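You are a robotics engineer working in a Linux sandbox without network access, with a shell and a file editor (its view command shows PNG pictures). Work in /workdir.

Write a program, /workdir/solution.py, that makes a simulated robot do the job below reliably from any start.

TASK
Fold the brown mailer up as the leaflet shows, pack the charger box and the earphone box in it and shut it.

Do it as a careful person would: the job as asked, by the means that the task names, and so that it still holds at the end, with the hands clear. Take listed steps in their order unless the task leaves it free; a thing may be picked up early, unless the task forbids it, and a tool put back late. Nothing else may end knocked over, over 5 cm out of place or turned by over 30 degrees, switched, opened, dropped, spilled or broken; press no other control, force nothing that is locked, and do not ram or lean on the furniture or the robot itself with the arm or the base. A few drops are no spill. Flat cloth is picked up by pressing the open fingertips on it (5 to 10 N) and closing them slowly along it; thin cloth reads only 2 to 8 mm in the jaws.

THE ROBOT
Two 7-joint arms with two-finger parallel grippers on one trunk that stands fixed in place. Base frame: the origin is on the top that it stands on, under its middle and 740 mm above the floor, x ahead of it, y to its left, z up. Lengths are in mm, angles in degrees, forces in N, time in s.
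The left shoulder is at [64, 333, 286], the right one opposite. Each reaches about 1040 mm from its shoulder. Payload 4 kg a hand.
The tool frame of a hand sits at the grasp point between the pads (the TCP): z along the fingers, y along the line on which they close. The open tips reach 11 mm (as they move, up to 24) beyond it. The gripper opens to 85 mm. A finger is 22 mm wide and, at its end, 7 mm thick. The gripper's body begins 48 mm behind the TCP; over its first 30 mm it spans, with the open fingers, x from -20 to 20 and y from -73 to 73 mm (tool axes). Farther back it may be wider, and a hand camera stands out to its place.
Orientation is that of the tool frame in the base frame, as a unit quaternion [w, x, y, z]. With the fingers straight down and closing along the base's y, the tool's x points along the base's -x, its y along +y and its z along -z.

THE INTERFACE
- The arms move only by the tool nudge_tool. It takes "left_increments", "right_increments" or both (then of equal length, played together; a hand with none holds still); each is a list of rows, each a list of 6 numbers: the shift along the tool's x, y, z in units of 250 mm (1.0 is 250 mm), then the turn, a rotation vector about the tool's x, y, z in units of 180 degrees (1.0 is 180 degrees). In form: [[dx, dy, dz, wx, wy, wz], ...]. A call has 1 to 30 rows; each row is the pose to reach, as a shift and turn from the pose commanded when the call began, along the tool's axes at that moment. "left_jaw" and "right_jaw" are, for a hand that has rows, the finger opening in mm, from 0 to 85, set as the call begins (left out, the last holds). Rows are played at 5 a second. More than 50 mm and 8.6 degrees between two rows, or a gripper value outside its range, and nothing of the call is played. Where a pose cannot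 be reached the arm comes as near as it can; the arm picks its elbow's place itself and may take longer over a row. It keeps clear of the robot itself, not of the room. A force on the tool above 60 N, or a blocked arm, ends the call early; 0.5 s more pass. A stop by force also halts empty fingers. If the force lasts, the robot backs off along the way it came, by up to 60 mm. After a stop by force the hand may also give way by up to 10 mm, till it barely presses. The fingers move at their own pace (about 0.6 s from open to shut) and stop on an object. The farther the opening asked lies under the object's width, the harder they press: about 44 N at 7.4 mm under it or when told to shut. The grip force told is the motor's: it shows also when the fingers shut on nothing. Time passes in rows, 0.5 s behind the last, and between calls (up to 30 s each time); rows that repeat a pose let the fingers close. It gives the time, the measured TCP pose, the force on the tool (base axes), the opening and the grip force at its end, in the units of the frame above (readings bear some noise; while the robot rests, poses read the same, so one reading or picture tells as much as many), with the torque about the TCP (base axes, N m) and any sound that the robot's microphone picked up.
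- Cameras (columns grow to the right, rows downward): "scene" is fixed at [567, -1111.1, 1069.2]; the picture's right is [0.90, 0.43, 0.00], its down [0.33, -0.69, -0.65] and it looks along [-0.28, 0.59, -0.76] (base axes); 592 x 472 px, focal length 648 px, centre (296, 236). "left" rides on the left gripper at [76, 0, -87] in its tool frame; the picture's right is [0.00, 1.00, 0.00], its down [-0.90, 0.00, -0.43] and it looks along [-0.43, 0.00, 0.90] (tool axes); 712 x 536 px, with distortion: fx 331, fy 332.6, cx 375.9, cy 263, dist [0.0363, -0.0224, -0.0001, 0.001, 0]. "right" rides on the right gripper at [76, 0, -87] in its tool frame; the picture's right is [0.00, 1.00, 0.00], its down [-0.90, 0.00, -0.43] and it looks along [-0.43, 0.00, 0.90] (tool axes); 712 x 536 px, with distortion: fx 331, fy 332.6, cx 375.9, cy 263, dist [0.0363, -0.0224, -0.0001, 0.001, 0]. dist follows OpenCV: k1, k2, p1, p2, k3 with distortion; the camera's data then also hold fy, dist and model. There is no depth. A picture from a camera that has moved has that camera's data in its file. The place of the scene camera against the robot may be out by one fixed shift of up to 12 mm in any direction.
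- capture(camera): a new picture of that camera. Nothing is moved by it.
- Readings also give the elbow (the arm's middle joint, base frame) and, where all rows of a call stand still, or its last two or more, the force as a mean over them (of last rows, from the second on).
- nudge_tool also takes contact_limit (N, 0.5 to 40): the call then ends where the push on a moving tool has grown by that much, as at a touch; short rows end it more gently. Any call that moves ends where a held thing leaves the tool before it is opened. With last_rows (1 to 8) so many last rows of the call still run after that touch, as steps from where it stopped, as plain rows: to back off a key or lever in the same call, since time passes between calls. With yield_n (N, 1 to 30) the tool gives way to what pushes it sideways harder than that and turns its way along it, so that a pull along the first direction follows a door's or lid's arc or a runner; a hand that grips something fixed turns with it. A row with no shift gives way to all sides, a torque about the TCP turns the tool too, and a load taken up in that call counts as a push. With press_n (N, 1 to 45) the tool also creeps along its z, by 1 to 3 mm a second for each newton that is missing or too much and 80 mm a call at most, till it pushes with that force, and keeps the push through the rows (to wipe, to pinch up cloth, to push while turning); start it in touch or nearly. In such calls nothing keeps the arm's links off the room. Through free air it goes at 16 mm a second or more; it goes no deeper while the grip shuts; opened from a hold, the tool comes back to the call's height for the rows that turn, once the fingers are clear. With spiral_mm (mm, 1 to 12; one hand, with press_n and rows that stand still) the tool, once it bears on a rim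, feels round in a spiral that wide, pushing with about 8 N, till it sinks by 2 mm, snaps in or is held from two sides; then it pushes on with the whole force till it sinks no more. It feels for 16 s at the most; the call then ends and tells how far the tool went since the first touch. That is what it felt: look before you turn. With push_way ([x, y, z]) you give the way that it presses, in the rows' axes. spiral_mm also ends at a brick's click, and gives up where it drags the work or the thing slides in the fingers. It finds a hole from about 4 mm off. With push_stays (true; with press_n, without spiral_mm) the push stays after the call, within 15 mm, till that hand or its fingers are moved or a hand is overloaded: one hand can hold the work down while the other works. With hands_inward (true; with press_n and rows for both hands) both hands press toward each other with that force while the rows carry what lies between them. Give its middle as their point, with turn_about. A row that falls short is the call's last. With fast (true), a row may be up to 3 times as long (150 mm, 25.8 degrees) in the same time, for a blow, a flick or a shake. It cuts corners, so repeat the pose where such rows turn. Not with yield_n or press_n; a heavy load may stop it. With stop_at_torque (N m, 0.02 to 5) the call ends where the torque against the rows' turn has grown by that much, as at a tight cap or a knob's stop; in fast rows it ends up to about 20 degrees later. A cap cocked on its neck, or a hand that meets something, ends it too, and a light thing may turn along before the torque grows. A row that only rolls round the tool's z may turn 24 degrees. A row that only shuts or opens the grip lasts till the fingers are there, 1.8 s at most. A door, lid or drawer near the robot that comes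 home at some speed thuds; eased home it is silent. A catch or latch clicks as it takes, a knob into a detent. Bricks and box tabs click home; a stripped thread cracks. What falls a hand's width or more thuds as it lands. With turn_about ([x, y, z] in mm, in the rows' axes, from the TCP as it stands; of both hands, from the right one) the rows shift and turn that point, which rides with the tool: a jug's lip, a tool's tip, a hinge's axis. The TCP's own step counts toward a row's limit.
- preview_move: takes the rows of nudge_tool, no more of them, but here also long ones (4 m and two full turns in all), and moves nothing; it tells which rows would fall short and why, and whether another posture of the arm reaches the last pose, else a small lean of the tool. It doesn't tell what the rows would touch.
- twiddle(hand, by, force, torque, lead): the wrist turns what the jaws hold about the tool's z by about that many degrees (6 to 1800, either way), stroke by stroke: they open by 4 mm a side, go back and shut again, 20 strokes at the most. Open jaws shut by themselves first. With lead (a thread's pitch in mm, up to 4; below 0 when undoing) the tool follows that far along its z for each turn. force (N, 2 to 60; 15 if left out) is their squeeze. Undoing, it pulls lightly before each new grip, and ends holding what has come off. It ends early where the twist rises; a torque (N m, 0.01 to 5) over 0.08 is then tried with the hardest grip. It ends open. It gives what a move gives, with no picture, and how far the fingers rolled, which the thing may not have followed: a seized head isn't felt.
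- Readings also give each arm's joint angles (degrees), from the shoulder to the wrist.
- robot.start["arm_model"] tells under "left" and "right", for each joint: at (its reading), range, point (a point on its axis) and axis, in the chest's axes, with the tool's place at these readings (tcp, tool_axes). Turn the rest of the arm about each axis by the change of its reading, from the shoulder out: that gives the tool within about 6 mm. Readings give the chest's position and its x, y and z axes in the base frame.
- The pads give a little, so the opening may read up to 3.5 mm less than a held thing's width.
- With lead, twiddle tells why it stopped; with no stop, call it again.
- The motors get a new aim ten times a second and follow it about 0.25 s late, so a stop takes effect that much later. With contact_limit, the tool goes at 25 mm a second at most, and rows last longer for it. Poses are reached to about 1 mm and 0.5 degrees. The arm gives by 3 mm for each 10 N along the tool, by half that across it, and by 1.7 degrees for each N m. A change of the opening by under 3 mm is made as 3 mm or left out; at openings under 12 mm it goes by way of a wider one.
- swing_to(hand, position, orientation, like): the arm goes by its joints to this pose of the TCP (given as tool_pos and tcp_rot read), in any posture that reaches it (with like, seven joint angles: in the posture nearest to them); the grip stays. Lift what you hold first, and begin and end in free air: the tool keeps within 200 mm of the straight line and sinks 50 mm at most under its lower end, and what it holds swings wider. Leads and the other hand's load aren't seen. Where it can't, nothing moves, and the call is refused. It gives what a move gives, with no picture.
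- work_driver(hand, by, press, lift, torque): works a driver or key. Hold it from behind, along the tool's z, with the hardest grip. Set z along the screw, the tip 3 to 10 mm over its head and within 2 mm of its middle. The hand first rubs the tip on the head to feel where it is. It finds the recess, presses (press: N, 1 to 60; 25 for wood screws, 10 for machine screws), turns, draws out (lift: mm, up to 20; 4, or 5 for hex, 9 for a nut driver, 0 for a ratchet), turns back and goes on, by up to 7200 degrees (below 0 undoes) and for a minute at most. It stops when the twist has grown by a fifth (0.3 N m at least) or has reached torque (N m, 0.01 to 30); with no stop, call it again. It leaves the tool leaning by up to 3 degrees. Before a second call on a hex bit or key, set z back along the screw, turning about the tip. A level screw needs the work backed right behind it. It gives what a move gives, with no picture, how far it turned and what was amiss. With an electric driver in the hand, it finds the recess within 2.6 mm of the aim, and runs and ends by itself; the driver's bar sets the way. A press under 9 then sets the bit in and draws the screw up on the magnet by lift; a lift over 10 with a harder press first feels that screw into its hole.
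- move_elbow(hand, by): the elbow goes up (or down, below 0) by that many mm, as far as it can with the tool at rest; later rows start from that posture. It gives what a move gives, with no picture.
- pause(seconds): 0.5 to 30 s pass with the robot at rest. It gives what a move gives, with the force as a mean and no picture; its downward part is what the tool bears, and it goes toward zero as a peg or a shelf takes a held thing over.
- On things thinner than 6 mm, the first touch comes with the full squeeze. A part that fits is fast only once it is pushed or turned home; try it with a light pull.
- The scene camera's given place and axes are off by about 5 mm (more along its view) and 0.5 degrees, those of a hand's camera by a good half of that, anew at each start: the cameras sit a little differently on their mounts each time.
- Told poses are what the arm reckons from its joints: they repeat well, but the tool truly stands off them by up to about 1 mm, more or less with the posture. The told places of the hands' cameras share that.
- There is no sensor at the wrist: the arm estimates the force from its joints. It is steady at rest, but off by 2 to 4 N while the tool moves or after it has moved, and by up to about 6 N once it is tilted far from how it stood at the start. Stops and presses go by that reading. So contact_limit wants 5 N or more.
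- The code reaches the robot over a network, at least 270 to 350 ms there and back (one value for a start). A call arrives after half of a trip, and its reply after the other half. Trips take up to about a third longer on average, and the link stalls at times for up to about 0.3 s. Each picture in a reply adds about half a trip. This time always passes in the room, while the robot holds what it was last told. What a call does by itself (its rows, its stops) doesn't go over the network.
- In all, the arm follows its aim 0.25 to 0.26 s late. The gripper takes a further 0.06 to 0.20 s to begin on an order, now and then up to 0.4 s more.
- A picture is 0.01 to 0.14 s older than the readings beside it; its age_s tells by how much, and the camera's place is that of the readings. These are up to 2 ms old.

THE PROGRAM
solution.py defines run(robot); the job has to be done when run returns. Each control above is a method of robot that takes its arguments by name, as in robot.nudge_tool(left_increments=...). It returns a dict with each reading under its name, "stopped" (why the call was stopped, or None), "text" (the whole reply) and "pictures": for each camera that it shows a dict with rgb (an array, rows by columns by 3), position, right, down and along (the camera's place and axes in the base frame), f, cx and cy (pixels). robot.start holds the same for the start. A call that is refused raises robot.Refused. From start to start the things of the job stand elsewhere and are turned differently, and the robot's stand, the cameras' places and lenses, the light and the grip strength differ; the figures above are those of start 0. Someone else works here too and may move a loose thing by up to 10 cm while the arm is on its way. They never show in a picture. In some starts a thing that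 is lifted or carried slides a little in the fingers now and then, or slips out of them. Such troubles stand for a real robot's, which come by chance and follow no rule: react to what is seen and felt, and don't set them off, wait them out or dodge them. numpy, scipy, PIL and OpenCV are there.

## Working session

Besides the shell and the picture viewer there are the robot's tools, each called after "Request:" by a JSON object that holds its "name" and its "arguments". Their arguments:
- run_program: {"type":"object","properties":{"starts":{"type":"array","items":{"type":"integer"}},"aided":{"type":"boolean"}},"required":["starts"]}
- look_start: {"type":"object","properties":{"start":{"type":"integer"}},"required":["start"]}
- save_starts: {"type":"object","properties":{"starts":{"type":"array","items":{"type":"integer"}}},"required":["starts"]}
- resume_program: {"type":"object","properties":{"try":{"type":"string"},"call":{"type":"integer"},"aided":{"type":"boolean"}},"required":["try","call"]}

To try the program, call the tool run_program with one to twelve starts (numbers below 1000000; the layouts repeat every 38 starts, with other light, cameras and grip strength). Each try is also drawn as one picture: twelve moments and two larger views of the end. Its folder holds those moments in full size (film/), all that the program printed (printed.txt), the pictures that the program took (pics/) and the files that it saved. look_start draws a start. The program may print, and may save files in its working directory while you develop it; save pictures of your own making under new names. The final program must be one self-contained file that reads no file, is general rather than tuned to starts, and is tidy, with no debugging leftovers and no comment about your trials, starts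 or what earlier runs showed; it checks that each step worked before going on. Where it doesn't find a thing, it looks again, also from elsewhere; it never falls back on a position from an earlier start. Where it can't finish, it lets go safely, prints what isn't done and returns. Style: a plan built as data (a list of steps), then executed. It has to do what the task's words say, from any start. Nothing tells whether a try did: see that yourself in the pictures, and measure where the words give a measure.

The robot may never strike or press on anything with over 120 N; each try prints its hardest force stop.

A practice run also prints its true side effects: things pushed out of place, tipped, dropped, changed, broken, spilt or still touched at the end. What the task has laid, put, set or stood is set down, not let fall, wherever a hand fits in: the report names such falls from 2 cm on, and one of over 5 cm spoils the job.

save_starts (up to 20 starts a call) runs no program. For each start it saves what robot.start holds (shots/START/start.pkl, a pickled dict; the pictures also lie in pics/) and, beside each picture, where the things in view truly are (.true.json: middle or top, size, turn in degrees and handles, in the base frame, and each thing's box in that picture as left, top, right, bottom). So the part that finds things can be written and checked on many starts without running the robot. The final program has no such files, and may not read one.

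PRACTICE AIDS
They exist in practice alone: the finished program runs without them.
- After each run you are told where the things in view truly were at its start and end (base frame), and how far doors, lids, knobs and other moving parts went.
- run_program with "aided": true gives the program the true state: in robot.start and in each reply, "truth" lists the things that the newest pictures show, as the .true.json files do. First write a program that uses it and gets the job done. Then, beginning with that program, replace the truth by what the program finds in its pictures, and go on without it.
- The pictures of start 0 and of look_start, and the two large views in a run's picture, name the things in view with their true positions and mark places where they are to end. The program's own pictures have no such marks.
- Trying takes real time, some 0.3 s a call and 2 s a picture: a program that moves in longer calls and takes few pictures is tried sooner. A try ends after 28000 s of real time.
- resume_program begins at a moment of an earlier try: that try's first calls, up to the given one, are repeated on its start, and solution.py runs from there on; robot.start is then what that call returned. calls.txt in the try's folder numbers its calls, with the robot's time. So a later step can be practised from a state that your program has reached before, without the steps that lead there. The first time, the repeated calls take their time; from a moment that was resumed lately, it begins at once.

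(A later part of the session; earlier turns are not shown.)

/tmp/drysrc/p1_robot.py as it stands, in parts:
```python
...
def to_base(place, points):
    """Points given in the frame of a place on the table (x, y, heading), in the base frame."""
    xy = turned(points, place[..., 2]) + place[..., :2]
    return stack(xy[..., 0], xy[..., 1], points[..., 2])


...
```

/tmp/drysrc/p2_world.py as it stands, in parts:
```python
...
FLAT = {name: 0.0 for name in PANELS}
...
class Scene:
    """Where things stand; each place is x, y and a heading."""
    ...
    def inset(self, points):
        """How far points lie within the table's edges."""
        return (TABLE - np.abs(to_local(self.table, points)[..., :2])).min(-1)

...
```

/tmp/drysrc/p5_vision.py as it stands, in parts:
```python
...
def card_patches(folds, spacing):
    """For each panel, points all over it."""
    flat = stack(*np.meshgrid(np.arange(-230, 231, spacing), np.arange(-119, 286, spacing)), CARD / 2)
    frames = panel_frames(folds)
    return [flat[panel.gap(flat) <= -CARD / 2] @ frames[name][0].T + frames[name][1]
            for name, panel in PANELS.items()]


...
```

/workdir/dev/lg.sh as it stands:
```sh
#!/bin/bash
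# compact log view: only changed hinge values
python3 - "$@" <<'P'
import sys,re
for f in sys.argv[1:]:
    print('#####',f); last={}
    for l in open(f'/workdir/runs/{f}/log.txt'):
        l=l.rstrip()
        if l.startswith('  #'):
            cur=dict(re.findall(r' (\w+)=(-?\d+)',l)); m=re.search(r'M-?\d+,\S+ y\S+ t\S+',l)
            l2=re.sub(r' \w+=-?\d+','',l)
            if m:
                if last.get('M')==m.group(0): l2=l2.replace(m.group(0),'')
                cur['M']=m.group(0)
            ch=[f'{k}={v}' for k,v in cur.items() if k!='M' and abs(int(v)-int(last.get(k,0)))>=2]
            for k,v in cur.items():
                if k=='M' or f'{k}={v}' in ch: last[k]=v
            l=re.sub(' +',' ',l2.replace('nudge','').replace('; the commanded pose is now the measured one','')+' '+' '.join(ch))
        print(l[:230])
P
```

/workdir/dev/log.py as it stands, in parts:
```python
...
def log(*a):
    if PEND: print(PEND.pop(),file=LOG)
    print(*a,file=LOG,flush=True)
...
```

```bash
cd /workdir; dev/lg.sh 051_start161 | cut -c1-200 | grep -v "   box \|at call\|move_" | awk '/== right outer wall/,/== left wing/' | head -210
```

```text
== right outer wall
 room 21.5 right hold [-52.  -56.5  26.  180.  -36.   -0.   34. ] way [135.  34. 128. -90.  28.   0.   0.]
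 #221 569s L1 g34.0 l[-1 0 1] r[2 0 0] F=87
 #222 571s L6 g34.0 l[0 1 0] r[2 0 0] 
 #223 576s L21 g34.0 l[0 1 2] r[2 0 0] 
 #224 578s L5 g34.0 l[0 1 2] r[2 0 0] 
 #225 580s L5 g34.0 l[0 0 1] r[2 0 0] 
 #226 582s L1 g2.9 l[0 0 1] r[2 0 0] M308,-526,2 y-89 t0 F=89
 #227 583s R4 g0.0 l[0 0 1] r[0 -2 0] M309,-526,2 y-89 t0 
   see [228, 229, 230] 0.2s 0.73 n473 lead99 err [ 0.5  0.3 -0. ] Lw -5/0 Lid 10/15
 work
 #231 587s R7 g0.0 l[0 0 2] r[0 0 0] M309,-525,2 y-89 t0 B=79
 #232 590s R11 g0.0 l[0 0 1] r[1 -1 1] 
 #233 592s R4 g0.0 l[0 0 2] r[0 0 0] M309,-526,2 y-89 t0 B=81
 #234 596s pause l[0 0 1] r[0 0 0] 
 #235 599s R8 g0.0 l[0 0 1] r[0 0 0] 
 #236 601s R8 g0.0 l[0 0 1] r[0 0 1] M309,-525,2 y-89 t0 
 #237 603s L4 g2.9 l[0 0 0] r[0 0 1] M309,-525,16 y-89 t7 Lo=4 Lt=1
 #238 605s R6 g0.0 l[-1 2 0] r[1 -2 0] M309,-523,14 y-89 t6 Ri=2 Ro=4 Rt=2
 #239 606s L4 g2.9 l[0 0 1] r[1 0 -1] M309,-526,2 y-89 t0 Ri=7 Ro=13 Rt=7
 #240 613s R29 g0.0 l[0 0 1] r[1 1 1] Rfe=89 Ri=69 Ro=90 Rt=77
 #241 617s pause l[0 -1 1] r[1 1 1] B=83 Ro=88
 #242 620s R11 g0.0 l[0 0 2] r[0 0 0] Rfe=87 Ri=37 Ro=44 Rt=42
 #243 622s R2 g0.0 l[0 0 2] r[1 0 0] 
   view right [ 308.9 -687.1  127.5 -180.2  -21.   -21.4    0. ]
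   see [244, 245] 0.8s 0.79 n432 lead60 err [ 1.2 -0.5 -0. ]
== right inner wall
 room 39.6 right hold [-52.  -56.5  26.  180.  -36.   -0.   34. ] way [135.  34. 128. -90.  28.   0.   0.]
 #246 625s R4 g0.0 l[0 0 2] r[0 -1 1] 
   see [247, 248, 249] 0.2s 0.76 n435 lead99 err [ 0.6  0.3 -0. ]
 work
 #250 629s R7 g0.0 l[0 0 2] r[0 0 -1] B=79 Rbe=86
 #251 632s R11 g0.0 l[0 0 2] r[0 -1 0] 
 #252 634s R4 g0.0 l[0 0 2] r[1 -1 -1] B=81
 #253 638s pause l[0 0 2] r[0 -1 -1] 
 #254 640s R8 g0.0 l[0 0 2] r[0 0 0] 
 #255 642s R6 g53.6 l[0 0 2] r[0 -1 1] 
 #256 648s R18 g54.0 l[-1 3 3] r[0 -1 4] M309,-525,2 y-89 t0 Rbe=90 Rfe=90 Ri=64 Ro=90 Rt=70
 #257 649s R1 g38.0 l[0 1 1] r[2 0 2] M309,-526,2 y-89 t0 Ri=82
 #258 651s R1 g23.9 l[0 0 2] r[0 1 0] Ri=90 Rt=74
 #259 652s R1 g9.1 l[0 0 2] r[1 1 0] M309,-526,3 y-89 t0 Ri=110 Rt=69
 #260 655s R6 g9.1 l[0 -1 2] r[0 2 14] M309,-526,2 y-89 t0 lag[-0.9 0.5 -5.7] B=83 Ri=103 Rt=77
 #261 657s R6 g29.6 l[0 0 3] r[2 0 2] 
 #262 659s R3 g0.0 l[0 1 2] r[2 0 4] M309,-526,2 y-89 t1 Ri=101
 #263 660s R3 g0.0 l[0 -1 3] r[2 1 20] M309,-526,3 y-89 t1 lag[-1.6 2.3 -7.9] B=87 Ri=95 Rt=83
 #264 662s R3 g0.0 l[0 0 3] r[2 0 34] lag[ -3. 4.1 -15. ] Lo=-1 Ri=85 Rt=95
 #265 663s R4 g0.0 l[0 0 3] r[0 0 0] M309,-527,3 y-89 t1 Rt=93
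 #266 668s R21 g0.0 l[0 0 2] r[0 0 0] M309,-527,2 y-89 t0 
 #267 670s R1 g0.0 l[0 0 2] r[1 0 0] 
   view right [ 278.6 -660.6  133.8  -29.9   -0.1  -30.2    0. ]
   see [268, 269] 0.7s 0.72 n449 lead34 err [ 0.3  0.4 -0. ]
== left back ear
   drag right [  0.  -56.5  26.    0.   24.    0.   34. ] [ 280. -360.   75.]
 #270 673s L1 g34.0 l[0 0 1] r[0 0 0] 
 #271 675s L6 g34.0 l[0 0 2] r[0 0 0] 
 #272 678s R10 g34.0 l[0 0 1] r[0 0 2] 
 #273 680s R5 g34.0 l[0 0 1] r[0 -1 0] 
 #274 682s R1 g2.9 l[0 0 1] r[0 -1 0] M308,-527,2 y-89 t0 
 #275 686s L14 g34.0 l[0 0 1] r[0 -1 0] 
 #276 692s R24 g2.9 l[0 0 1] r[0 0 0] M268,-407,2 y52 t0 
 #277 693s R4 g2.9 l[0 0 1] r[0 0 0] M280,-358,3 y75 t1 
   see [278, 279] 0.1s 0.76 n248 lead99 err [-1.2 -2.8 -0.2] Rbe 83/89
 room 27.6 right hold [  0.  -56.5  26.    0.   36.    0.   34. ] way [-138.   108.4   16.   205.   -45.     0.     0. ]
 #280 696s R1 g34.0 l[0 0 1] r[0 0 0] M280,-358,2 y75 t0 
 #281 698s R6 g34.0 l[0 0 1] r[1 0 0] 
 #282 700s R7 g34.0 l[0 0 1] r[0 0 0] 
 #283 705s L17 g34.0 l[0 0 1] r[0 -1 1] lag[ 0.7 -0.5 1.3] 
 #284 707s L5 g34.0 l[0 0 1] r[0 -1 1] 
 #285 708s L1 g2.9 l[0 0 1] r[0 -1 1] M279,-358,2 y75 t0 
 #286 710s R6 g0.0 l[0 0 1] r[1 -1 0] 
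 #287 715s R17 g0.0 l[0 0 0] r[0 -1 0] lag[-0.8 1.2 0.2] 
   see [289, 290, 291] 0.1s 0.71 n264 lead99 err [ 1.3 -0.3 -0.1]
 work
 #292 720s R4 g0.0 l[-1 0 1] r[2 0 -1] M279,-358,2 y75 t0 
 #293 726s R25 g0.0 l[0 1 2] r[0 -2 -1] M279,-357,2 y74 t0 B=89 Lbe=156
 #294 728s pause l[0 0 1] r[0 -2 -1] 
 #295 733s R17 g0.0 l[0 0 1] r[0 -2 0] M279,-358,2 y75 t0 Lbe=89
 #296 735s R4 g0.0 l[0 0 1] r[0 0 -1] 
   view right [ 199.9 -516.8  190.5  -30.    -0.   -29.7    0. ]
   see [297, 298] 0.6s 0.76 n291 lead13 err [ 0.9  0.3 -0.3] Rbe 83/89
== left front ear
 room 39.5 right hold [  0.  -56.5  26.    0.   36.    0.   34. ] way [-138. -105.   27.  180.  -18.    0.    0.]
 #299 740s R11 g0.0 l[0 0 1] r[1 0 -1] 
   see [300, 301, 302] 0.2s 0.69 n232 lead99 err [ 1.   1.  -0.4] Rbe 83/89
 work
 #303 743s R4 g0.0 l[0 0 1] r[1 0 0] lag[ 1. -1.1 0.1] 
 #304 747s R16 g0.0 l[0 0 1] r[0 0 0] M280,-358,2 y75 t0 lag[ 1.6 -0.8 0.4] Lfe=155
 #305 750s pause l[0 -1 1] r[0 0 0] Lfe=157
 #306 753s R11 g0.0 l[0 0 1] r[2 0 0] M279,-358,2 y75 t0 Lfe=89
 #307 755s R7 g0.0 l[0 0 1] r[1 0 0] lag[ 1.3 -0.2 -0.5] Lid=13
   view right [ 318.  -493.6  132.2 -150.     0.1  -29.9    0. ]
   see [308, 309] 0.7s 0.73 n254 lead12 err [ 0.9 -0.  -0.2] Rbe 83/89
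== left outer wall
 room 21.2 right hold [ 25.  -56.5  26.    0.   36.    0.   34. ] way [-135.   34.  128.  -90.  -28.    0.    0.]
 #310 759s L1 g34.0 l[0 0 1] r[1 0 0] 
 #311 761s L6 g34.0 l[0 0 1] r[1 0 0] 
 #312 762s L1 g34.0 l[0 0 0] r[1 0 0] 
 #313 764s L5 g34.0 l[0 0 0] r[1 0 0] 
 #314 765s L1 g2.9 l[0 0 0] r[1 0 0] M280,-358,2 y75 t0 
 #315 770s R19 g0.0 l[0 0 1] r[0 -1 0] lag[-1.2 0.5 0.7] 
   see [316, 317, 318] 0.2s 0.74 n349 lead99 err [ 0.8  0.  -0.4] Rbe 83/89
 work
 #319 774s R7 g0.0 l[-1 0 1] r[0 -1 0] M279,-358,2 y74 t0 Lid=2 Lw=-4
 #320 777s R11 g0.0 l[0 0 1] r[0 -1 1] M280,-357,2 y75 t0 Lid=10 Lw=-1
 #321 779s R4 g0.0 l[0 0 1] r[0 0 -1] 
 #322 783s pause l[0 0 1] r[0 0 -1] 
 #323 786s R8 g0.0 l[0 0 1] r[1 0 0] 
 #324 788s R8 g0.0 l[0 0 1] r[0 0 -1] lag[ 1.2 -0.8 0.5] 
 #325 790s L4 g2.9 l[0 0 1] r[0 0 0] M281,-357,16 y75 t6 
 #326 792s R6 g0.0 l[0 2 1] r[0 -4 0] M282,-355,15 y75 t6 Lo=2
 #327 793s L4 g2.9 l[0 1 1] r[0 -2 0] M280,-358,2 y75 t0 Li=6 Lo=12 Lt=7
 #328 800s R29 g0.0 l[0 4 0] r[0 -4 1] M292,-303,3 y75 t1 stopped in row 27 (right hand): the force on the tool passed its limit at 68 N (the readings are from after the stop) B=87 Li=-24 Lo=90 Lt=53 
 #329 801s R4 g0.0 l[0 0 1] r[2 -1 -1] M290,-305,3 y75 t1 Li=-19 Lo=75 Lt=50
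HALT stopped in row 27 (right hand): the force on the tool passed its limit at 68 N (the readings are from after the stop); the commanded pose is now the measured one
 #330 803s L1 g34.0 l[0 0 2] r[2 -1 -1] M290,-305,2 y75 t0 lag[ 0.9 1.3 -0.2] 
 #331 805s L6 g34.0 l[0 0 0] r[2 -1 -1] Lid=8
 #332 808s R13 g0.0 l[0 0 0] r[0 0 -1] 
   view right [ 285.6 -507.5  122.9   60.1   30.    -0.     0. ]
   see [333, 334] 3.5s 0.46 n247 lead5 err [ 2.7 -0.1  0.9] Li 26/-19 Lo 42/75
 #335 817s R13 g0.0 l[0 0 0] r[0 -1 -1] 
   view right [ 271.  -444.1  132.9  -30.    21.1  -21.     0. ]
   see [333, 334, 336] 4.7s 0.50 n409 lead64 err [2.1 7.8 0.4] Li 7/-19 Lo 68/75 Rbe 83/89 Lt 34/50
 #337 827s R21 g0.0 l[0 0 0] r[1 0 0] 
 #338 828s R1 g0.0 l[0 0 0] r[2 0 0] 
   SWING right [-76.1  10.9   0.  138.5 -41.3  56.1 -71.9] -> [-68.   12.4   2.5 137.7 -36.5  50.4 -80.2] [-0.4 -0.1 -0.6] 830.7 None
   view right [ 262.2 -444.   135.2 -179.6  -21.   -21.4    0. ]
   see [333, 334, 336, 340] 5.8s 0.51 n598 lead8 err [ 1.1 -0.7  0.2] Li 28/-19 Lo 51/75
== left inner wall
   drag right [  0.  -56.5  26.    0.   24.    0.   34. ] [ 280. -320.   75.]
 #341 841s L12 g34.0 l[0 0 2] r[0 0 0] lag[ 0.5 1.2 -1.3] 
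 #342 845s R17 g34.0 l[0 0 2] r[1 -1 0] 
 #343 851s R22 g34.0 l[0 0 2] r[1 -1 0] 
 #345 855s R5 g34.0 l[0 0 2] r[0 0 0] 
 #346 857s R1 g2.9 l[0 0 2] r[0 0 1] Lo=72
 #347 858s R1 g2.9 l[0 0 2] r[1 1 0] M280,-319,2 y75 t0 
   see [348, 349] 0.1s 0.66 n186 lead99 err [ 0.5 -0.3  0.6] Li 28/-18 Lo 51/72 Lbe 94/89
 room 17.0 right hold [ 52.  -56.5  26.    0.   12.    0.   34. ] way [-135.   34.  128.  -90.  -28.    0.    0.]
 #350 860s R1 g34.0 l[0 0 2] r[0 0 0] 
 #351 862s R6 g34.0 l[0 0 2] r[1 0 0] 
 #352 867s R16 g34.0 l[0 0 2] r[3 0 0] 
 #353 870s L10 g34.0 l[0 0 1] r[2 0 0] lag[ 0.5 -0.2 1.4] 
 #355 874s L5 g34.0 l[0 0 2] r[2 0 0] 
 #356 875s L1 g2.9 l[0 0 3] r[2 0 0] M281,-320,2 y76 t0 
 #357 878s R4 g0.0 l[0 0 2] r[0 0 0] M281,-321,2 y76 t0 
   see [358, 359, 360] 0.2s 0.62 n425 lead99 err [ 1.7 -0.4 -0. ] Li 28/-18 Rbe 83/89
 work
 #361 882s R7 g0.0 l[-1 0 2] r[2 0 0] M280,-320,2 y75 t0 Li=-21 Lo=45 Lt=43
 #362 885s R11 g0.0 l[-1 0 2] r[0 0 1] M281,-320,2 y76 t0 
 #363 887s R4 g0.0 l[-1 0 1] r[0 -1 0] M281,-321,2 y76 t0 
 #364 891s pause l[0 0 2] r[0 -1 0] M281,-320,2 y76 t0 
 #365 893s R8 g0.0 l[0 0 1] r[0 0 0] 
 #366 895s R6 g53.6 l[0 1 2] r[2 0 0] M281,-321,2 y76 t0 
 #367 900s R18 g60.0 l[7 27 7] r[-6 -33 11] M294,-280,3 y70 t1 Lfe=81 Li=-25 Lo=19 Lt=120 Lw=26
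 #368 901s R1 g59.7 l[4 18 8] r[-2 -15 4] M293,-279,6 y71 t3 Lfe=79
 #369 902s R1 g58.7 l[2 13 6] r[-1 -10 1] M289,-283,5 y71 t2 lag[ 1.5 4.5 -0.4] Lfe=77
 #370 904s R1 g57.2 l[1 8 4] r[0 -5 0] M287,-287,6 y72 t2 lag[0.1 2.9 0.7] F=87 Lfe=74 Lt=118
 #371 906s R6 g58.0 l[0 7 4] r[-2 -10 36] M286,-287,6 y73 t3 lag[ -0.3 3.3 -12. ] Li=-23 Lo=17
 #372 908s R6 g31.9 l[0 -4 8] r[0 5 -5] M288,-307,12 y78 t6 lag[ 3.1 -3.3 2.1] F=84 Lfe=84 Li=-32 Lo=62 Lt=56 Lw=46 Ri=97 Rt=82
 #373 909s R3 g4.4 l[1 3 1] r[0 -3 -1] M290,-298,6 y77 t2 lag[ 1.1 -0.8 0.9] F=88 Lfe=88 Li=-21 Lo=70 Lt=37 Lw=54
 #374 911s R3 g4.0 l[0 4 0] r[1 -4 5] M288,-295,4 y76 t1 lag[ 0.6 1.7 -1.5] Li=-16 Lo=67
 #375 912s R3 g4.0 l[0 5 0] r[0 -13 19] M288,-293,3 y76 t1 lag[-1.2 5.1 -7.3] F=90 Li=-14 Lo=64 Lt=40 Lw=50
 #376 914s R3 g4.0 l[0 9 1] r[-4 -22 29] M290,-289,4 y76 t1 lag[ -2.4 10. -10. ] Li=-17 Lo=55 Lt=52 Lw=39
 #377 915s R4 g4.0 l[3 2 11] r[-3 0 -6] M291,-308,27 y78 t15 lag[ 3.8 -1.6 2.9] Li=-12 Lo=62 Lt=24 Lw=32
 #378 917s R4 g6.8 l[-6 -4 21] r[8 7 -12] M278,-316,44 y75 t26 lag[-3.9 -4.3 1.2] Li=3 Lo=19
   view right [ 264.9 -451.4  136.7   -0.8   20.2  -22.1    0. ]
   see [379, 380] 3.7s 0.30 n309 lead13 err [ 4.7 -4.4  1. ] Li 86/3 Lo 90/19 Rbe 83/89 Lt 93/23 Lbe 94/88 Rt 93/82 Ri 86/97
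 #381 926s R20 g0.0 l[0 0 1] r[0 -1 0] M281,-308,34 y75 t19 stopped in row 15 (right hand): the held thing left the tool Li=-9 Lo=26 Lt=44
   view right [ 279.8 -464.8  134.7  -98.    10.6  -26.3    0. ]
   see [379, 380, 382] 5.2s 0.28 n485 lead11 err [  1.7 -12.4   1. ] Li 86/-9 Lo 90/26 Lt 93/44 Lw 4/32 Lbe 94/88 Rt 93/82 Ri 86/97
 #383 936s R16 g0.0 l[0 0 0] r[0 0 0] M281,-308,34 y75 t20 lag[0.1 0.2 2.4] B=89 Lid=-1
   view right [ 291.8 -485.6  112.7 -210.     0.4  -29.6    0. ]
   see [379, 380, 382, 385] 5.7s 0.23 n529 lead6 err [  1.7 -12.4   1. ] Li 86/-9 Lo 90/26 Rbe 83/89 Lt 93/44 Lbe 94/88 Rt 93/82 Ri 86/97
HALT the mailer wasn't found where it should be
 #386 947s L1 g34.0 l[-1 0 1] r[2 -1 0] M277,-304,2 y71 t0 lag[ 2.3 4. -5.6] Lt=46
 #387 949s L6 g34.0 l[0 0 1] r[2 -1 0] lag[ 1.9 3.5 -6.6] 
 #388 952s L12 g34.0 l[1 0 0] r[2 -1 0] lag[ 3.3 2.5 -7.2] T=28
   view left [ 293.4 -354.9  200.4   -0.6   21.4   21.2   34. ]
   see [389, 390] 0.7s 0.63 n464 lead15 err [0.1 0.4 0.5] Li 24/-8 Lw 4/32 Lbe 93/88 Lid 6/-1 Rt 93/82
   drag right [  0.  -56.5  26.    0.   24.    0.   34. ] [ 280. -320.   75.]
 #391 959s L15 g34.0 l[0 1 2] r[3 -1 0] lag[-2.9 -1.3 -0.4] 
 #392 964s R20 g34.0 l[0 1 1] r[1 0 0] 
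 #393 969s R21 g34.0 l[0 1 1] r[0 0 0] 
 #395 973s R5 g34.0 l[0 1 1] r[2 0 0] 
 #396 974s R1 g2.9 l[0 1 1] r[1 0 1] M276,-303,2 y71 t0 
 #397 975s R1 g2.9 l[0 1 1] r[1 0 1] M279,-320,2 y75 t0 
   see [398, 399] 0.1s 0.65 n218 lead99 err [ 0.8 -1.3 -0.3] Lw 4/32 Lbe 96/88 Lid 5/-1 Rt 93/82 Ri 86/97
 room 8.1 right hold [ 25.  -56.5  26.    0.   24.    0.   34. ] way [-135.   34.  128.  -90.  -28.    0.    0.]
 #400 978s R1 g34.0 l[0 1 1] r[1 0 1] 
 #401 980s R6 g34.0 l[0 1 1] r[1 0 1] 
 #402 982s R6 g34.0 l[0 1 1] r[0 0 0] 
 #403 986s L15 g34.0 l[0 0 1] r[0 0 0] lag[ 0.8 -1.8 3.2] 
 #404 988s L5 g34.0 l[-1 1 1] r[0 0 0] 
 #405 990s L1 g2.9 l[-1 1 2] r[0 0 0] M279,-319,2 y74 t0 
 #406 993s R11 g0.0 l[-1 1 0] r[0 0 0] M279,-320,2 y74 t0 
   see [407, 408, 409] 0.1s 0.62 n397 lead99 err [0.3 0.2 0.1] Li 23/-8 Rbe 83/89 Lw 5/32 Lid 4/-1 Rt 93/82 Ri 86/97
 work
 #410 997s R7 g0.0 l[-1 2 1] r[1 -1 0] M278,-319,2 y74 t0 B=86 Lw=20
 #411 1000s R11 g0.0 l[0 0 1] r[0 0 0] M279,-320,2 y74 t0 B=88 Lid=-3 Lw=24
 #412 1001s R4 g0.0 l[0 0 1] r[0 0 0] 
 #413 1005s pause l[0 0 1] r[0 0 0] 
 #414 1008s R8 g0.0 l[0 0 1] r[0 0 0] 
 #415 1010s R6 g53.2 l[0 0 1] r[0 -2 -1] 
 #416 1015s R18 g53.6 l[-1 2 1] r[0 -3 3] M279,-317,3 y74 t1 Lbe=108 Lfe=109 Li=15 Lt=156 Lw=32
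 #417 1017s R1 g38.4 l[0 1 1] r[0 -1 0] M279,-318,3 y74 t1 Li=18 Lt=154
 #418 1018s R1 g23.6 l[0 0 1] r[0 1 0] M279,-318,3 y75 t1 Lfe=107 Li=26 Lt=148
 #419 1020s R1 g3.2 l[-2 -3 2] r[3 2 0] M278,-321,3 y75 t0 Lbe=92 Lfe=92 Li=69 Lo=-1 Lt=106
 #420 1022s R6 g3.2 l[-3 0 1] r[0 2 32] M278,-321,2 y75 t0 lag[ -1.4 -1.2 -11.8] Li=75 Lt=103
 #421 1024s R6 g30.0 l[0 0 1] r[1 0 0] M280,-318,3 y75 t1 Lbe=100 Lfe=100 Li=60 Lo=8 Lt=118
 #422 1025s R3 g0.0 l[0 0 1] r[1 0 0] 
 #423 1027s R3 g0.0 l[0 1 1] r[0 0 4] M280,-318,2 y75 t1 lag[-0.4 -0.3 -1.5] 
```

```bash
cd /workdir; dev/lg.sh 051_start161 | cut -c1-180 | grep -v "   box \|at call\|move_" | awk '/== lid/,/== right outer wall/' | head -150
```

```text
== lid
   drag right [  0.  -56.5  26.    0.   24.    0.   34. ] [ 320. -520.  -90.]
 #83 222s L6 g44.1 l[0 1 0] r[0 0 0] stopped in row 4 (left hand): the held thing left the tool 
 #84 224s L3 g44.1 l[-1 1 0] r[0 0 0] 
 #85 227s L10 g44.1 l[0 0 1] r[0 0 0] 
   SWING left [ 32.9   8.4   0.   93.3  -6.6  78.3 -71.8] -> [ 40.8   9.8   1.1  92.3   0.   77.7 -79.5] [ 0.1 -0.2  0.1] 230.0 None
 #87 235s R21 g34.0 l[0 0 2] r[2 0 0] 
 #88 237s R5 g34.0 l[0 0 2] r[1 0 1] 
 #89 239s R1 g2.9 l[0 0 2] r[1 0 1] M192,-84,2 y119 t0 F=90
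 #90 244s R25 g2.9 l[0 0 2] r[0 -1 0] M264,-426,2 y-22 t0 
 #91 248s R12 g2.9 l[0 0 2] r[0 0 -1] M319,-520,2 y-90 t0 
   see [92, 93] 0.1s 0.69 n203 lead99 err [ 0.5  0.9 -0.1]
 room 30.5 right hold [-168.     0.     0.9  360.   -14.     0.    62. ] way [-50. 228.  26.   0.   0.  -0.   0.]
 #94 251s R1 g34.0 l[0 0 2] r[0 0 -1] M321,-520,13 y-90 t11 F=87
 #95 253s R6 g34.0 l[0 0 2] r[0 0 0] M313,-527,15 y-88 t11 F=75
 #96 257s L18 g62.3 l[0 0 2] r[0 0 0] M311,-527,2 y-88 t0 
 #98 261s L5 g62.3 l[0 0 1] r[0 0 0] 
 #99 263s L6 g62.9 l[0 3 9] r[0 0 0] M311,-528,2 y-88 t0 lag[-1.2 1.5 -7.2] 
 #100 265s L3 g64.4 l[0 3 18] r[0 0 0] lag[ -2. 3.9 -14.8] 
 #101 266s L3 g65.9 l[-1 5 28] r[0 0 0] lag[ -2.9 6.6 -22.9] 
 #102 268s L2 g65.5 l[-1 4 32] r[0 0 0] lag[ -2.9 7.7 -27. ] 
 #103 271s R9 g34.0 l[-1 4 32] r[0 1 -1] 
   see [105, 106, 107] 0.1s 0.73 n249 lead99 err [ 0.4  1.7 -0.1] F 90/75
HALT the mailer has been moved
 #108 276s L6 g61.9 l[0 1 0] r[-1 0 0] M311,-527,2 y-88 t0 stopped in row 4 (left hand): the held thing left the tool 
 #109 278s L3 g61.9 l[0 0 1] r[-1 0 0] 
 #110 281s L13 g61.9 l[0 0 2] r[-1 0 0] 
   view left [ 373.7 -386.6  245.1 -180.4    0.2   30.    62. ]
   see [111, 112] 0.1s 0.73 n430 lead99 err [-0.   1.3 -0.1]
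 room 29.2 right hold [-168.     0.     2.8  180.   -28.     0.    62. ] way [-50. 228.  26.   0.  12.  -0.   0.]
 #113 287s L20 g61.9 l[0 0 1] r[-1 0 0] 
 #114 292s L18 g61.9 l[0 1 0] r[-1 0 0] lag[1.1 1.4 0. ] 
 #115 294s L5 g61.9 l[0 1 1] r[-1 0 0] 
 #116 296s L6 g63.3 l[0 3 13] r[-1 0 0] M311,-528,2 y-88 t0 lag[-1.7 0.5 -8.3] 
 #117 297s L3 g64.4 l[-1 5 21] r[-1 0 0] lag[ -2.3 3. -16.3] 
 #118 299s L3 g65.9 l[-1 5 30] r[-1 0 0] lag[ -3.1 5.7 -24.4] 
 #119 300s R2 g34.0 l[-1 5 30] r[0 -2 0] 
   see [120, 121, 122] 0.1s 0.73 n283 lead99 err [ 0.9  0.9 -0. ]
 work
 #123 304s R7 g34.4 l[-1 5 30] r[3 -1 1] M311,-528,3 y-88 t0 lag[-1.8 -0.5 -1. ] B=-4 Lid=-2 T=78
 #124 306s R1 g3.2 l[-1 5 30] r[1 0 2] B=-6 T=97
 #125 311s R22 g3.6 l[-1 4 30] r[4 -1 2] M309,-529,2 y-89 t0 B=55 Lid=59 T=1
 #126 316s pause l[-1 4 30] r[3 -1 2] 
 #127 319s R9 g3.2 l[-1 4 30] r[1 -2 2] B=16 Lid=42 T=44
 #128 320s R1 g34.0 l[-1 4 30] r[0 0 1] B=22 Lid=33 T=33
 #129 322s R4 g34.0 l[-1 4 30] r[2 1 0] B=24 Lid=31 T=30
 #130 326s R14 g34.0 l[-1 4 30] r[0 0 0] 
   view right [ 410.  -523.5  200.5   -0.    15.1   -0.1   34. ]
   see [131, 132] 3.3s 0.54 n336 lead1 err [0.4 0.8 0.3] Lid 0/31 T 52/30
 #133 335s R20 g34.0 l[-1 3 30] r[0 -1 0] Lid=29
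 #134 336s R1 g34.0 l[-1 3 30] r[0 0 -1] 
   view right [ 445.7 -527.4  115.7 -150.1   10.5  -10.4   34. ]
   see [131, 132, 136] 3.9s 0.56 n441 lead16 err [0.2 0.5 0.3] Lid 0/29 T 52/29
 room 41.2 right hold [-168.     0.     2.8  180.   -28.     0.    62. ] way [-50.  205.1 105.7   0.    0.   -6.9   0. ]
 #137 347s R13 g34.0 l[-1 3 29] r[1 0 0] B=22
   see [138, 139, 140] 0.8s 0.58 n253 lead99 err [0.9 1.7 0.4] Lid 1/28 T 52/29
 work
 #141 351s R7 g33.6 l[-1 3 29] r[3 0 4] lag[-2.4 -0.2 -2.3] B=3 Lid=47 T=64
 #142 353s R1 g0.0 l[-1 3 29] r[1 0 1] B=7 Lid=38 T=58
 #143 358s R22 g0.0 l[-1 3 29] r[1 0 -1] B=13 Lid=27 T=30
 #144 363s pause l[-1 3 29] r[2 0 0] 
 #145 366s R9 g0.0 l[-1 3 29] r[0 0 2] 
 #146 367s R1 g34.0 l[-1 3 29] r[0 0 1] 
 #147 369s R4 g34.0 l[-1 3 29] r[0 0 1] 
 #148 372s R10 g34.0 l[-1 3 29] r[2 -1 0] 
   view right [ 398.4 -544.9  200.5  -30.1   10.2  -10.6   34. ]
   see [149, 150] 3.1s 0.53 n362 lead51 err [0.7 0.3 0.3] B 20/13 Lw 7/0 Lid 1/27 T 64/30
 #151 381s R18 g34.0 l[-1 3 29] r[0 0 1] 
   view right [ 395.3 -461.8  176.7   90.2    0.2   30.1   34. ]
   see [149, 150, 153] 4.5s 0.57 n517 lead65 err [0.3 0.1 0.3] B 27/13 Lw 5/0 Lid 2/27 T 45/30
 room 41.2 right hold [-168.     0.     2.8  180.   -28.     0.    62. ] way [-50.  205.4 105.3   0.    0.   -6.9   0. ]
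 #154 392s R20 g34.0 l[-1 2 29] r[0 0 0] 
 #155 394s R6 g34.0 l[-1 2 29] r[0 0 0] 
   see [156, 157, 158] 0.8s 0.59 n256 lead99 err [1.5 2.2 0.5] B 26/13 Rw -5/0 Lbe -5/0 Lid 3/27 T 46/30
 work
 #159 400s R7 g34.0 l[-1 2 29] r[1 1 0] 
 #160 401s R1 g2.9 l[-1 2 29] r[-3 0 1] M310,-529,7 y-89 t0 lag[2.7 0. 1.6] Li=2 Lid=24 Lo=-5 T=58
 #161 406s R22 g3.2 l[0 1 27] r[4 3 -3] M309,-527,17 y-89 t1 B=75 Li=8 Lid=37 Lo=-14 Lt=5 T=2
 #162 411s pause l[0 1 27] r[4 3 -3] 
 #163 414s R9 g3.2 l[0 1 27] r[-2 1 -1] M309,-528,12 y-89 t0 B=34 Li=5 Lid=24 Lo=-10 T=43
 #164 415s R1 g34.0 l[0 1 27] r[1 0 0] M309,-529,2 y-89 t0 T=30
 #165 417s R4 g34.0 l[0 1 27] r[1 0 0] 
 #166 420s R10 g34.0 l[0 1 27] r[1 -1 0] lag[-0.9 1.3 -0.8] Li=1
   view right [ 399.2 -545.7  200.7  -29.6   10.8  -10.6   34. ]
   see [167, 168] 3.4s 0.60 n385 lead35 err [ 0.2 -0.3  0.3] B 47/34 Rw -8/0 Lbe -5/0 Lid 4/24 T 36/30
== back wall
 room 40.4 right hold [-168.     0.     2.8  180.   -28.     0.    62. ] way [-72.   81.5  48.6   0.   12.   34.    0. ]
 #169 429s R15 g0.0 l[0 1 27] r[0 -2 -2] 
   see [170, 171, 172] 0.8s 0.58 n294 lead99 err [1.6 2.  0.3] B 48/34 Rw -8/0 Lbe -5/0 Lid 4/24
 work
 #173 433s R4 g0.0 l[0 1 27] r[0 -2 -1] B=37 Lid=30
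 #174 437s R15 g0.0 l[0 1 27] r[9 0 10] M308,-529,2 y-89 t0 lag[-5.1 0.7 -6.1] B=139 Lbe=-3 Lid=25 Rbe=-3
   short 8.0
 #175 438s R1 g0.0 l[0 1 27] r[13 1 19] lag[-7.6 0.6 -9.5] B=143 F=72 Lbe=-11 Lid=20 Rbe=-11
   short 4.2
 #176 439s R1 g0.0 l[0 1 27] r[14 3 22] lag[ -8.7 0.5 -10.3] B=146 Lbe=-19 Lid=15 Rbe=-19
   short 1.3
 #177 440s R1 g0.0 l[0 1 27] r[12 2 21] lag[-8.4 0.4 -9.7] B=148 F=70 Lbe=-26 Lid=11 Rbe=-26
 #178 463s pause l[-1 1 27] r[7 0 8] M307,-529,2 y-89 t0 B=156 F=68 Lbe=-58 Rbe=-58
 #179 467s R14 g0.0 l[0 0 27] r[0 -2 0] B=97 F=70 Lbe=-32 Lid=13 Rbe=-32
 #180 471s R15 g0.0 l[0 0 27] r[1 0 0] 
   view right [ 304.6 -525.8  298.9 -180.   -14.9   -0.     0. ]
   see [181, 182] 3.5s 0.39 n438 lead15 err [3.6 2.  0.3] B 90/97 Rbe -15/-32 Rw -8/0 F 75/70 Lbe -15/-32 Lid 4/13 T 34/29
 #183 480s R20 g0.0 l[0 0 26] r[2 0 0] 
 #184 482s R1 g0.0 l[0 1 27] r[1 1 2] 
   view right [ 224.8 -521.7  266.8  -30.   -29.7    0.     0. ]
   see [181, 182, 186] 4.8s 0.39 n648 lead12 err [3.6 2.  0.3] B 90/97 Rw -8/0 F 75/70 Lbe -15/-32 Lid 4/13 T 34/29
 #187 495s R13 g0.0 l[0 0 27] r[0 0 0] M307,-529,3 y-89 t1 Lid=17 Lo=-2
   view right [ 295.5 -607.1  171.1   60.1  -21.4  -21.2    0. ]
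   see [181, 182, 186, 188] 5.9s 0.43 n844 lead36 err [3.6 2.  0.3] Rbe -15/-32 Rw -8/0 F 75/70 Lbe -15/-32 Lid 4/17
HALT the mailer wasn't found where it should be
 #189 503s L6 g61.9 l[0 0 2] r[0 0 0] M306,-526,2 y-89 t0 stopped in row 4 (left hand): the held thing left the tool 
 #190 504s L3 g61.9 l[-2 1 1] r[0 0 0] 
   view right [ 295.5 -607.1  171.1   60.1  -21.4  -21.2    0. ]
   see [191, 192] 0.7s 0.72 n376 lead99 err [ 1.   0.7 -0.1] Rw -4/0 Lid 5/17
== right back ear
 room 28.3 right hold [-52.  -56.5  26.    0.  -24.   -0.   34. ] way [138. 105.  16.   0.  38.   0.   0.]
 #193 511s L20 g34.0 l[0 2 1] r[0 0 0] 
 #194 514s L9 g34.0 l[0 0 2] r[0 0 0] B=82
 #195 516s L6 g34.0 l[0 0 2] r[0 0 0] M308,-527,2 y-89 t0 F=74
 #196 518s L1 g2.9 l[0 0 2] r[0 0 0] M307,-526,2 y-89 t0 F=90
 #197 523s R21 g0.0 l[0 0 2] r[0 0 0] 
 #198 524s R1 g0.0 l[0 0 2] r[0 -1 0] 
   see [199, 200, 201] 0.2s 0.66 n421 lead99 err [-0.4  0.5 -0.3] B 89/82 Rw -5/0 Lid 5/16
 work
 #202 528s R4 g0.0 l[0 0 1] r[0 0 0] 
 #203 533s R24 g0.0 l[0 1 1] r[0 1 0] B=85 Lid=15 Rbe=156
 #204 536s pause l[0 0 1] r[0 1 1] 
 #205 540s R17 g0.0 l[0 0 2] r[1 0 0] Rbe=88
 #206 543s R9 g0.0 l[-1 1 1] r[0 0 0] 
   view right [ 366.1 -707.2  181.2 -180.1   -0.1  -29.9    0. ]
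   see [208, 209] 0.6s 0.70 n448 lead9 err [ 0.5 -0.3 -0.2] B 90/85 Lw -5/0 Lid 6/15
== right front ear
 room 42.0 right hold [-52.  -56.5  26.    0.  -24.   -0.   34. ] way [ 138. -109.   27.  315.   18.    0.    0.]
 #210 550s R8 g0.0 l[-1 0 2] r[0 -1 0] 
   see [211, 212, 213] 0.1s 0.72 n383 lead99 err [ 0.8 -0.2 -0.1] B 90/85 Lw -5/0 Lid 7/15
 work
 #214 553s R4 g0.0 l[-1 0 2] r[0 0 0] 
 #215 557s R18 g0.0 l[-2 1 3] r[2 -1 0] M306,-526,2 y-89 t0 lag[-0.5 0.8 1.3] Rfe=153
 #216 560s pause l[-1 1 3] r[2 -1 -1] M306,-527,2 y-89 t0 
 #217 563s R9 g0.0 l[-1 0 2] r[0 0 0] M307,-526,2 y-89 t0 Rfe=87
 #218 565s R7 g0.0 l[-1 0 2] r[2 0 0] 
   view right [ 274.6 -661.5  135.8 -180.2  -20.9  -21.     0. ]
   see [219, 220] 0.7s 0.73 n469 lead20 err [ 1.1 -0.5 -0.1] Lid 8/15
== right outer wall
```

```bash
cd /workdir; cat /tmp/bb.py; for r in runs/051_start1{53,60,66,67,68,69,70} runs/049_start*; do echo $r $(python3 /tmp/bb.py $r 2>&1 | tail -3); done | cut -c1-250
```

```text
import re,sys,glob
for f in sys.argv[1:]:
    L=open(f+'/log.txt').read().split('\n'); print('#####',f)
    cur=None; out=[]; work=False; mx=0
    for l in L:
        if l.startswith('=='): 
            cur=l[3:]; work=False
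        if l.startswith(' work'): 
            work=True
            if cur and ('outer wall' in cur): out.append('\n  '+cur+':')
        if l.startswith('   see') or l.startswith('   view'): work=False
        if cur=='back wall' and l.startswith('  #'):
            m=re.search(r' B=(\d+)',l)
            if m: mx=max(mx,int(m[1]))
        if work and cur and 'outer wall' in cur and l.startswith('  #'):
            s=cur[0].upper(); g=lambda k:(re.search(r' %s=(-?\d+)'%k,l) or [0,'.'])[1]
            t=re.search(r' t(\d+)',l)
            out.append('%s:B%s/L%s/w%s%s%s'%(re.search(r'(\d+)s',l)[1],g('B'),g('Lid'),g(s+'w'),'/t'+t[1] if t and t[1]!='0' else '','/top'+g(s+'t') if g(s+'t')!='.' else ''))
    print(' max B',mx,' '.join(out))
runs/051_start153 max B 155 right outer wall: 526:B83/L./w. 529:B83/L./w. 530:B89/L./w. 534:B89/L./w. 537:B89/L./w. 540:B89/L./w. 542:B88/L./w./t6 544:B88/L./w./t6/top1 546:B88/L./w./top7 552:B87/L./w./top99 556:B87/L./w./top98 560:B87/L./w./top52 56
runs/051_start160 max B 152 right outer wall: 535:B78/L./w. 539:B78/L./w. 540:B89/L./w. 544:B89/L./w. 547:B88/L./w. 549:B88/L./w. 551:B88/L./w./t6 553:B88/L./w./t6 555:B88/L./w./top6 561:B86/L./w./top98 565:B86/L./w./top98 568:B85/L./w./top51 570:B85
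runs/051_start166 max B 153 right outer wall: 598:B81/L./w. 601:B81/L./w. 603:B89/L./w. 607:B89/L./w. 609:B89/L./w. 612:B88/L./w. 614:B88/L./w./t7 616:B88/L./w./t7/top1 617:B88/L./w./top6 624:B86/L./w./top98 628:B86/L./w./top98 632:B86/L./w./top53 63
runs/051_start167 max B 159 right outer wall: 478:B85/L./w. 481:B86/L./w. 483:B89/L./w. 487:B89/L./w. 490:B88/L./w. 493:B88/L./w. 495:B88/L./w./t6 497:B88/L./w./t6/top2 499:B88/L./w./top7 505:B87/L./w./top98 509:B87/L./w./top98 513:B87/L./w./t1/top53
runs/051_start168 max B 154 right outer wall: 415:B82/L./w. 418:B82/L./w. 420:B89/L./w. 424:B89/L./w. 426:B89/L./w. 429:B88/L./w. 431:B88/L./w./t7 433:B88/L./w./t6/top1 434:B88/L./w./top7 441:B86/L./w./top98 445:B86/L./w./top98 448:B86/L./w./t1/top53
runs/051_start169 max B 153 right outer wall: 568:B81/L./w. 572:B81/L./w. 573:B89/L./w. 577:B89/L./w. 580:B89/L./w. 582:B88/L./w. 584:B88/L./w./t6 586:B88/L./w./t6/top1 588:B88/L./w./top6 594:B86/L./w./top98 598:B86/L./w./top98 602:B86/L./w./top50 60
runs/051_start170 max B 154 right outer wall: 437:B83/L./w. 440:B83/L./w. 442:B89/L./w. 446:B89/L./w. 448:B88/L./w. 451:B88/L./w. 452:B88/L./w./t6 454:B88/L./w./t6/top2 456:B87/L./w./top7 463:B86/L./w./top98 466:B86/L./w./top98 470:B86/L./w./top53 47
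runs/049_start116 max B 152 right outer wall: 431:B81/L./w. 433:B92/L5/w6/t1 436:B89/L1/w1 439:B87/L1/w. 440:B87/L1/w./t6 442:B87/L./w./t6/top2 444:B87/L./w./top7 451:B86/L1/w1/top98 455:B86/L1/w1/top98 458:B86/L./w1/top54 left outer wall: 641:B88/L.
runs/049_start118 max B 152 right outer wall: 468:B81/L./w. 470:B92/L5/w6/t2 472:B91/L1/w1 475:B91/L1/w. 477:B90/L1/w./t7 479:B90/L1/w./t6/top1 480:B90/L./w./t1/top6 487:B88/L1/w1/top98 491:B88/L1/w1/top98 494:B88/L./w1/top54 496:B88/L./w1/top54 left
runs/049_start119 max B 157 right outer wall: 563:B84/L./w. 566:B92/L5/w6/t2 568:B92/L1/w1 571:B91/L1/w. 572:B91/L1/w. 574:B91/L1/w. 576:B90/L1/w. 583:B90/L1/w1 587:B90/L1/w1 590:B90/L1/w1 right outer wall: 598:B90/L1/w1 600:B92/L5/w6/t2 603:B92/L1/w
runs/049_start120 max B 152 right outer wall: 516:B81/L./w. 518:B92/L6/w7/t2 521:B90/L1/w1 523:B89/L1/w. 525:B89/L1/w./t6 527:B89/L1/w./t6/top1 529:B89/L./w./top7 535:B87/L1/w1/top98 539:B87/L1/w1/top98 542:B87/L./w1/top55 544:B87/L./w1/top55 left ou
runs/049_start124 max B 154 right outer wall: 498:B83/L./w. 500:B92/L6/w7/t1 502:B91/L1/w1 505:B90/L1/w. 506:B90/L1/w./t6 508:B90/L./w./t5/top2 510:B90/L./w./top7 516:B89/L1/w1/top99 520:B89/L1/w1/top99 523:B88/L./w1/top55 left outer wall: 679:B89/L.
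runs/049_start126 max B 153 right outer wall: 448:B81/L./w. 450:B92/L5/w6/t2 453:B90/L1/w1 456:B90/L1/w. 457:B90/L1/w./t7 459:B90/L1/w./t6/top1 461:B89/L1/w./top6 468:B89/L1/w1/top98 472:B89/L1/w1/top98 475:B88/L./w1/top54 476:B88/L./w1/top54 left ou
runs/049_start127 max B 151 right outer wall: 486:B81/L./w. 488:B92/L6/w6/t1 491:B89/L1/w1 494:B88/L1/w. 495:B87/L1/w./t6 497:B87/L./w./t6/top1 499:B87/L./w./top6 506:B86/L1/w1/top98 510:B86/L1/w1/top98 512:B86/L./w1/top55 514:B86/L./w1/top55 left ou
runs/049_start132 ##### runs/049_start132 max B 0
runs/049_start143 max B 152 right outer wall: 556:B82/L./w. 558:B92/L6/w7/t2 561:B90/L1/w1 563:B89/L1/w. 565:B88/L1/w./t6 567:B88/L1/w./t6/top2 569:B88/L1/w./top7 576:B87/L1/w1/top98 579:B87/L1/w1/top98 582:B86/L1/w1/top55 584:B86/L1/w1/top55 left ou
runs/049_start146 max B 153 right outer wall: 468:B82/L./w. 470:B92/L6/w7/t2 473:B91/L1/w1 475:B91/L1/w. 477:B90/L1/w./t6 479:B90/L1/w./t6/top1 481:B90/L./w./top7 487:B89/L1/w1/top99 491:B89/L1/w1/top98 494:B88/L./w1/top54 496:B88/L./w1/top54 left ou
```

```bash
cd /workdir; cat > dev/lib.py <<'E'
import sys,os,pickle,glob,re
import numpy as np
np.set_printoptions(precision=1,suppress=True,linewidth=220)
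G={'log':lambda *a:None}
src=os.environ.get('SRC','/workdir/src')
for f in sorted(glob.glob(src+'/p[1-6]_*.py')): exec(compile(open(f).read(),f,'exec'),G)
globals().update(G)
def states(run):
    out=[]
    for f in sorted(glob.glob(run+'/state_*.pkl'),key=lambda f:int(re.findall(r'state_(\d+)',f)[0])):
        s=pickle.load(open(f,'rb')); s['n']=int(re.findall(r'state_(\d+)',f)[0]); s['S']=Scene(**s['scene']); out.append(s)
    return out
E
cat > /tmp/ov.py <<'E'
exec(open('/workdir/dev/lib.py').read())
print('com flat',np.concatenate(card_patches(FLAT,3)).mean(0))
for run in sorted(glob.glob('/workdir/runs/049_*')+glob.glob('/workdir/runs/051_*')):
    st=states(run); L=open(run+'/log.txt').read()
    for a,b in zip(st,st[1:]):
        if a['steps'][0] in('lid',):
            S=b['S']; pts=to_base(S.mailer,np.array([(0,v,0) for v in (55,119,228)]+[(-230,0,0),(230,0,0)],float))
            seg=L.split('== lid')[1].split('== back')[0]
            t=[l for l in seg.split('\n') if 'pause' in l]
            print(run[-12:],S.mailer,S.inset(pts),[re.findall(r' (?:B|Lid|T)=-?\d+',x) for x in t])
E
python3 /tmp/ov.py
```

```text
com flat [-0.3 57.4  1.5]
049_start116 [ 323.8  473.3 -286.7] [176.9 120.7  25.  335.3 115.2] [[' B=92', ' Lid=7', ' T=14']]
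049_start118 [279.6 119.7  -0.5] [  99.4   99.    98.5  329.6 -130.4] [[' B=91', ' Lid=9', ' T=14']]
049_start119 [ 156.9 -162.6 -120.3] [129.4  74.3 -19.5  59.4 293.9] [[' B=92', ' Lid=8', ' T=13']]
049_start120 [279.2 119.2  -0.1] [ 100.5  100.3  100.   330.7 -129.3] [[' B=92', ' Lid=8', ' T=14']]
049_start124 [ 312.9 -437.   -74.1] [239.7 295.8 358.7 302.2  80.8] [[' B=92', ' Lid=8', ' T=14']]
049_start126 [281.6 120.1  -0.5] [  98.2   97.6   96.7  328.6 -131.3] [[' B=92', ' Lid=8', ' T=14']]
049_start127 [286.2 473.3  58.4] [332.  278.1 186.4 254.  207. ] [[' B=92', ' Lid=8', ' T=14']]
049_start143 [327.5 436.4  59.2] [116.9  84.3  28.7 282.5 -52.9] [[' B=92', ' Lid=8', ' T=14']]
049_start146 [278.6 119.3  -0.4] [ 104.4  104.1  103.6  334.7 -125.3] [[' B=92', ' Lid=8', ' T=15']]
051_start153 [281.7 117.1  -0.6] [  96.4   96.1   95.7  326.7 -133.3] [[' B=93', ' Lid=7', ' T=14']]
051_start160 [280.3 119.1  -0.5] [  99.6   99.    98.1  330.  -130. ] [[' B=91', ' Lid=9', ' T=14']]
051_start161 [ 309.2 -529.3  -88.7] [  18.2  -45.8 -154.8   78.3   15.6] [[' B=55', ' Lid=59'], [' B=13', ' Lid=27', ' T=30'], [' B=75', ' Lid=36', ' T=2']]
051_start166 [279.2 121.    0.2] [ 101.8  102.   102.4  331.6 -128.4] [[' B=92', ' Lid=8', ' T=15']]
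051_start167 [ 319.1 -520.   -89.8] [177.6 223.2 300.9 299.8 -23. ] [[' B=93', ' Lid=8', ' T=13']]
051_start168 [ 361.3  359.3 -315.4] [296.4 232.4 123.4 353.1 349.6] [[' B=92', ' Lid=8', ' T=14']]
051_start169 [278.8 117.6  -0.4] [  97.    96.5   74.9  301.  -132.6] [[' B=92', ' Lid=7', ' T=14']]
051_start170 [ 317.6 -479.8  -91. ] [194.2 238.7 314.4 321.4  -9.4] [[' B=92', ' Lid=8', ' T=13']]
```

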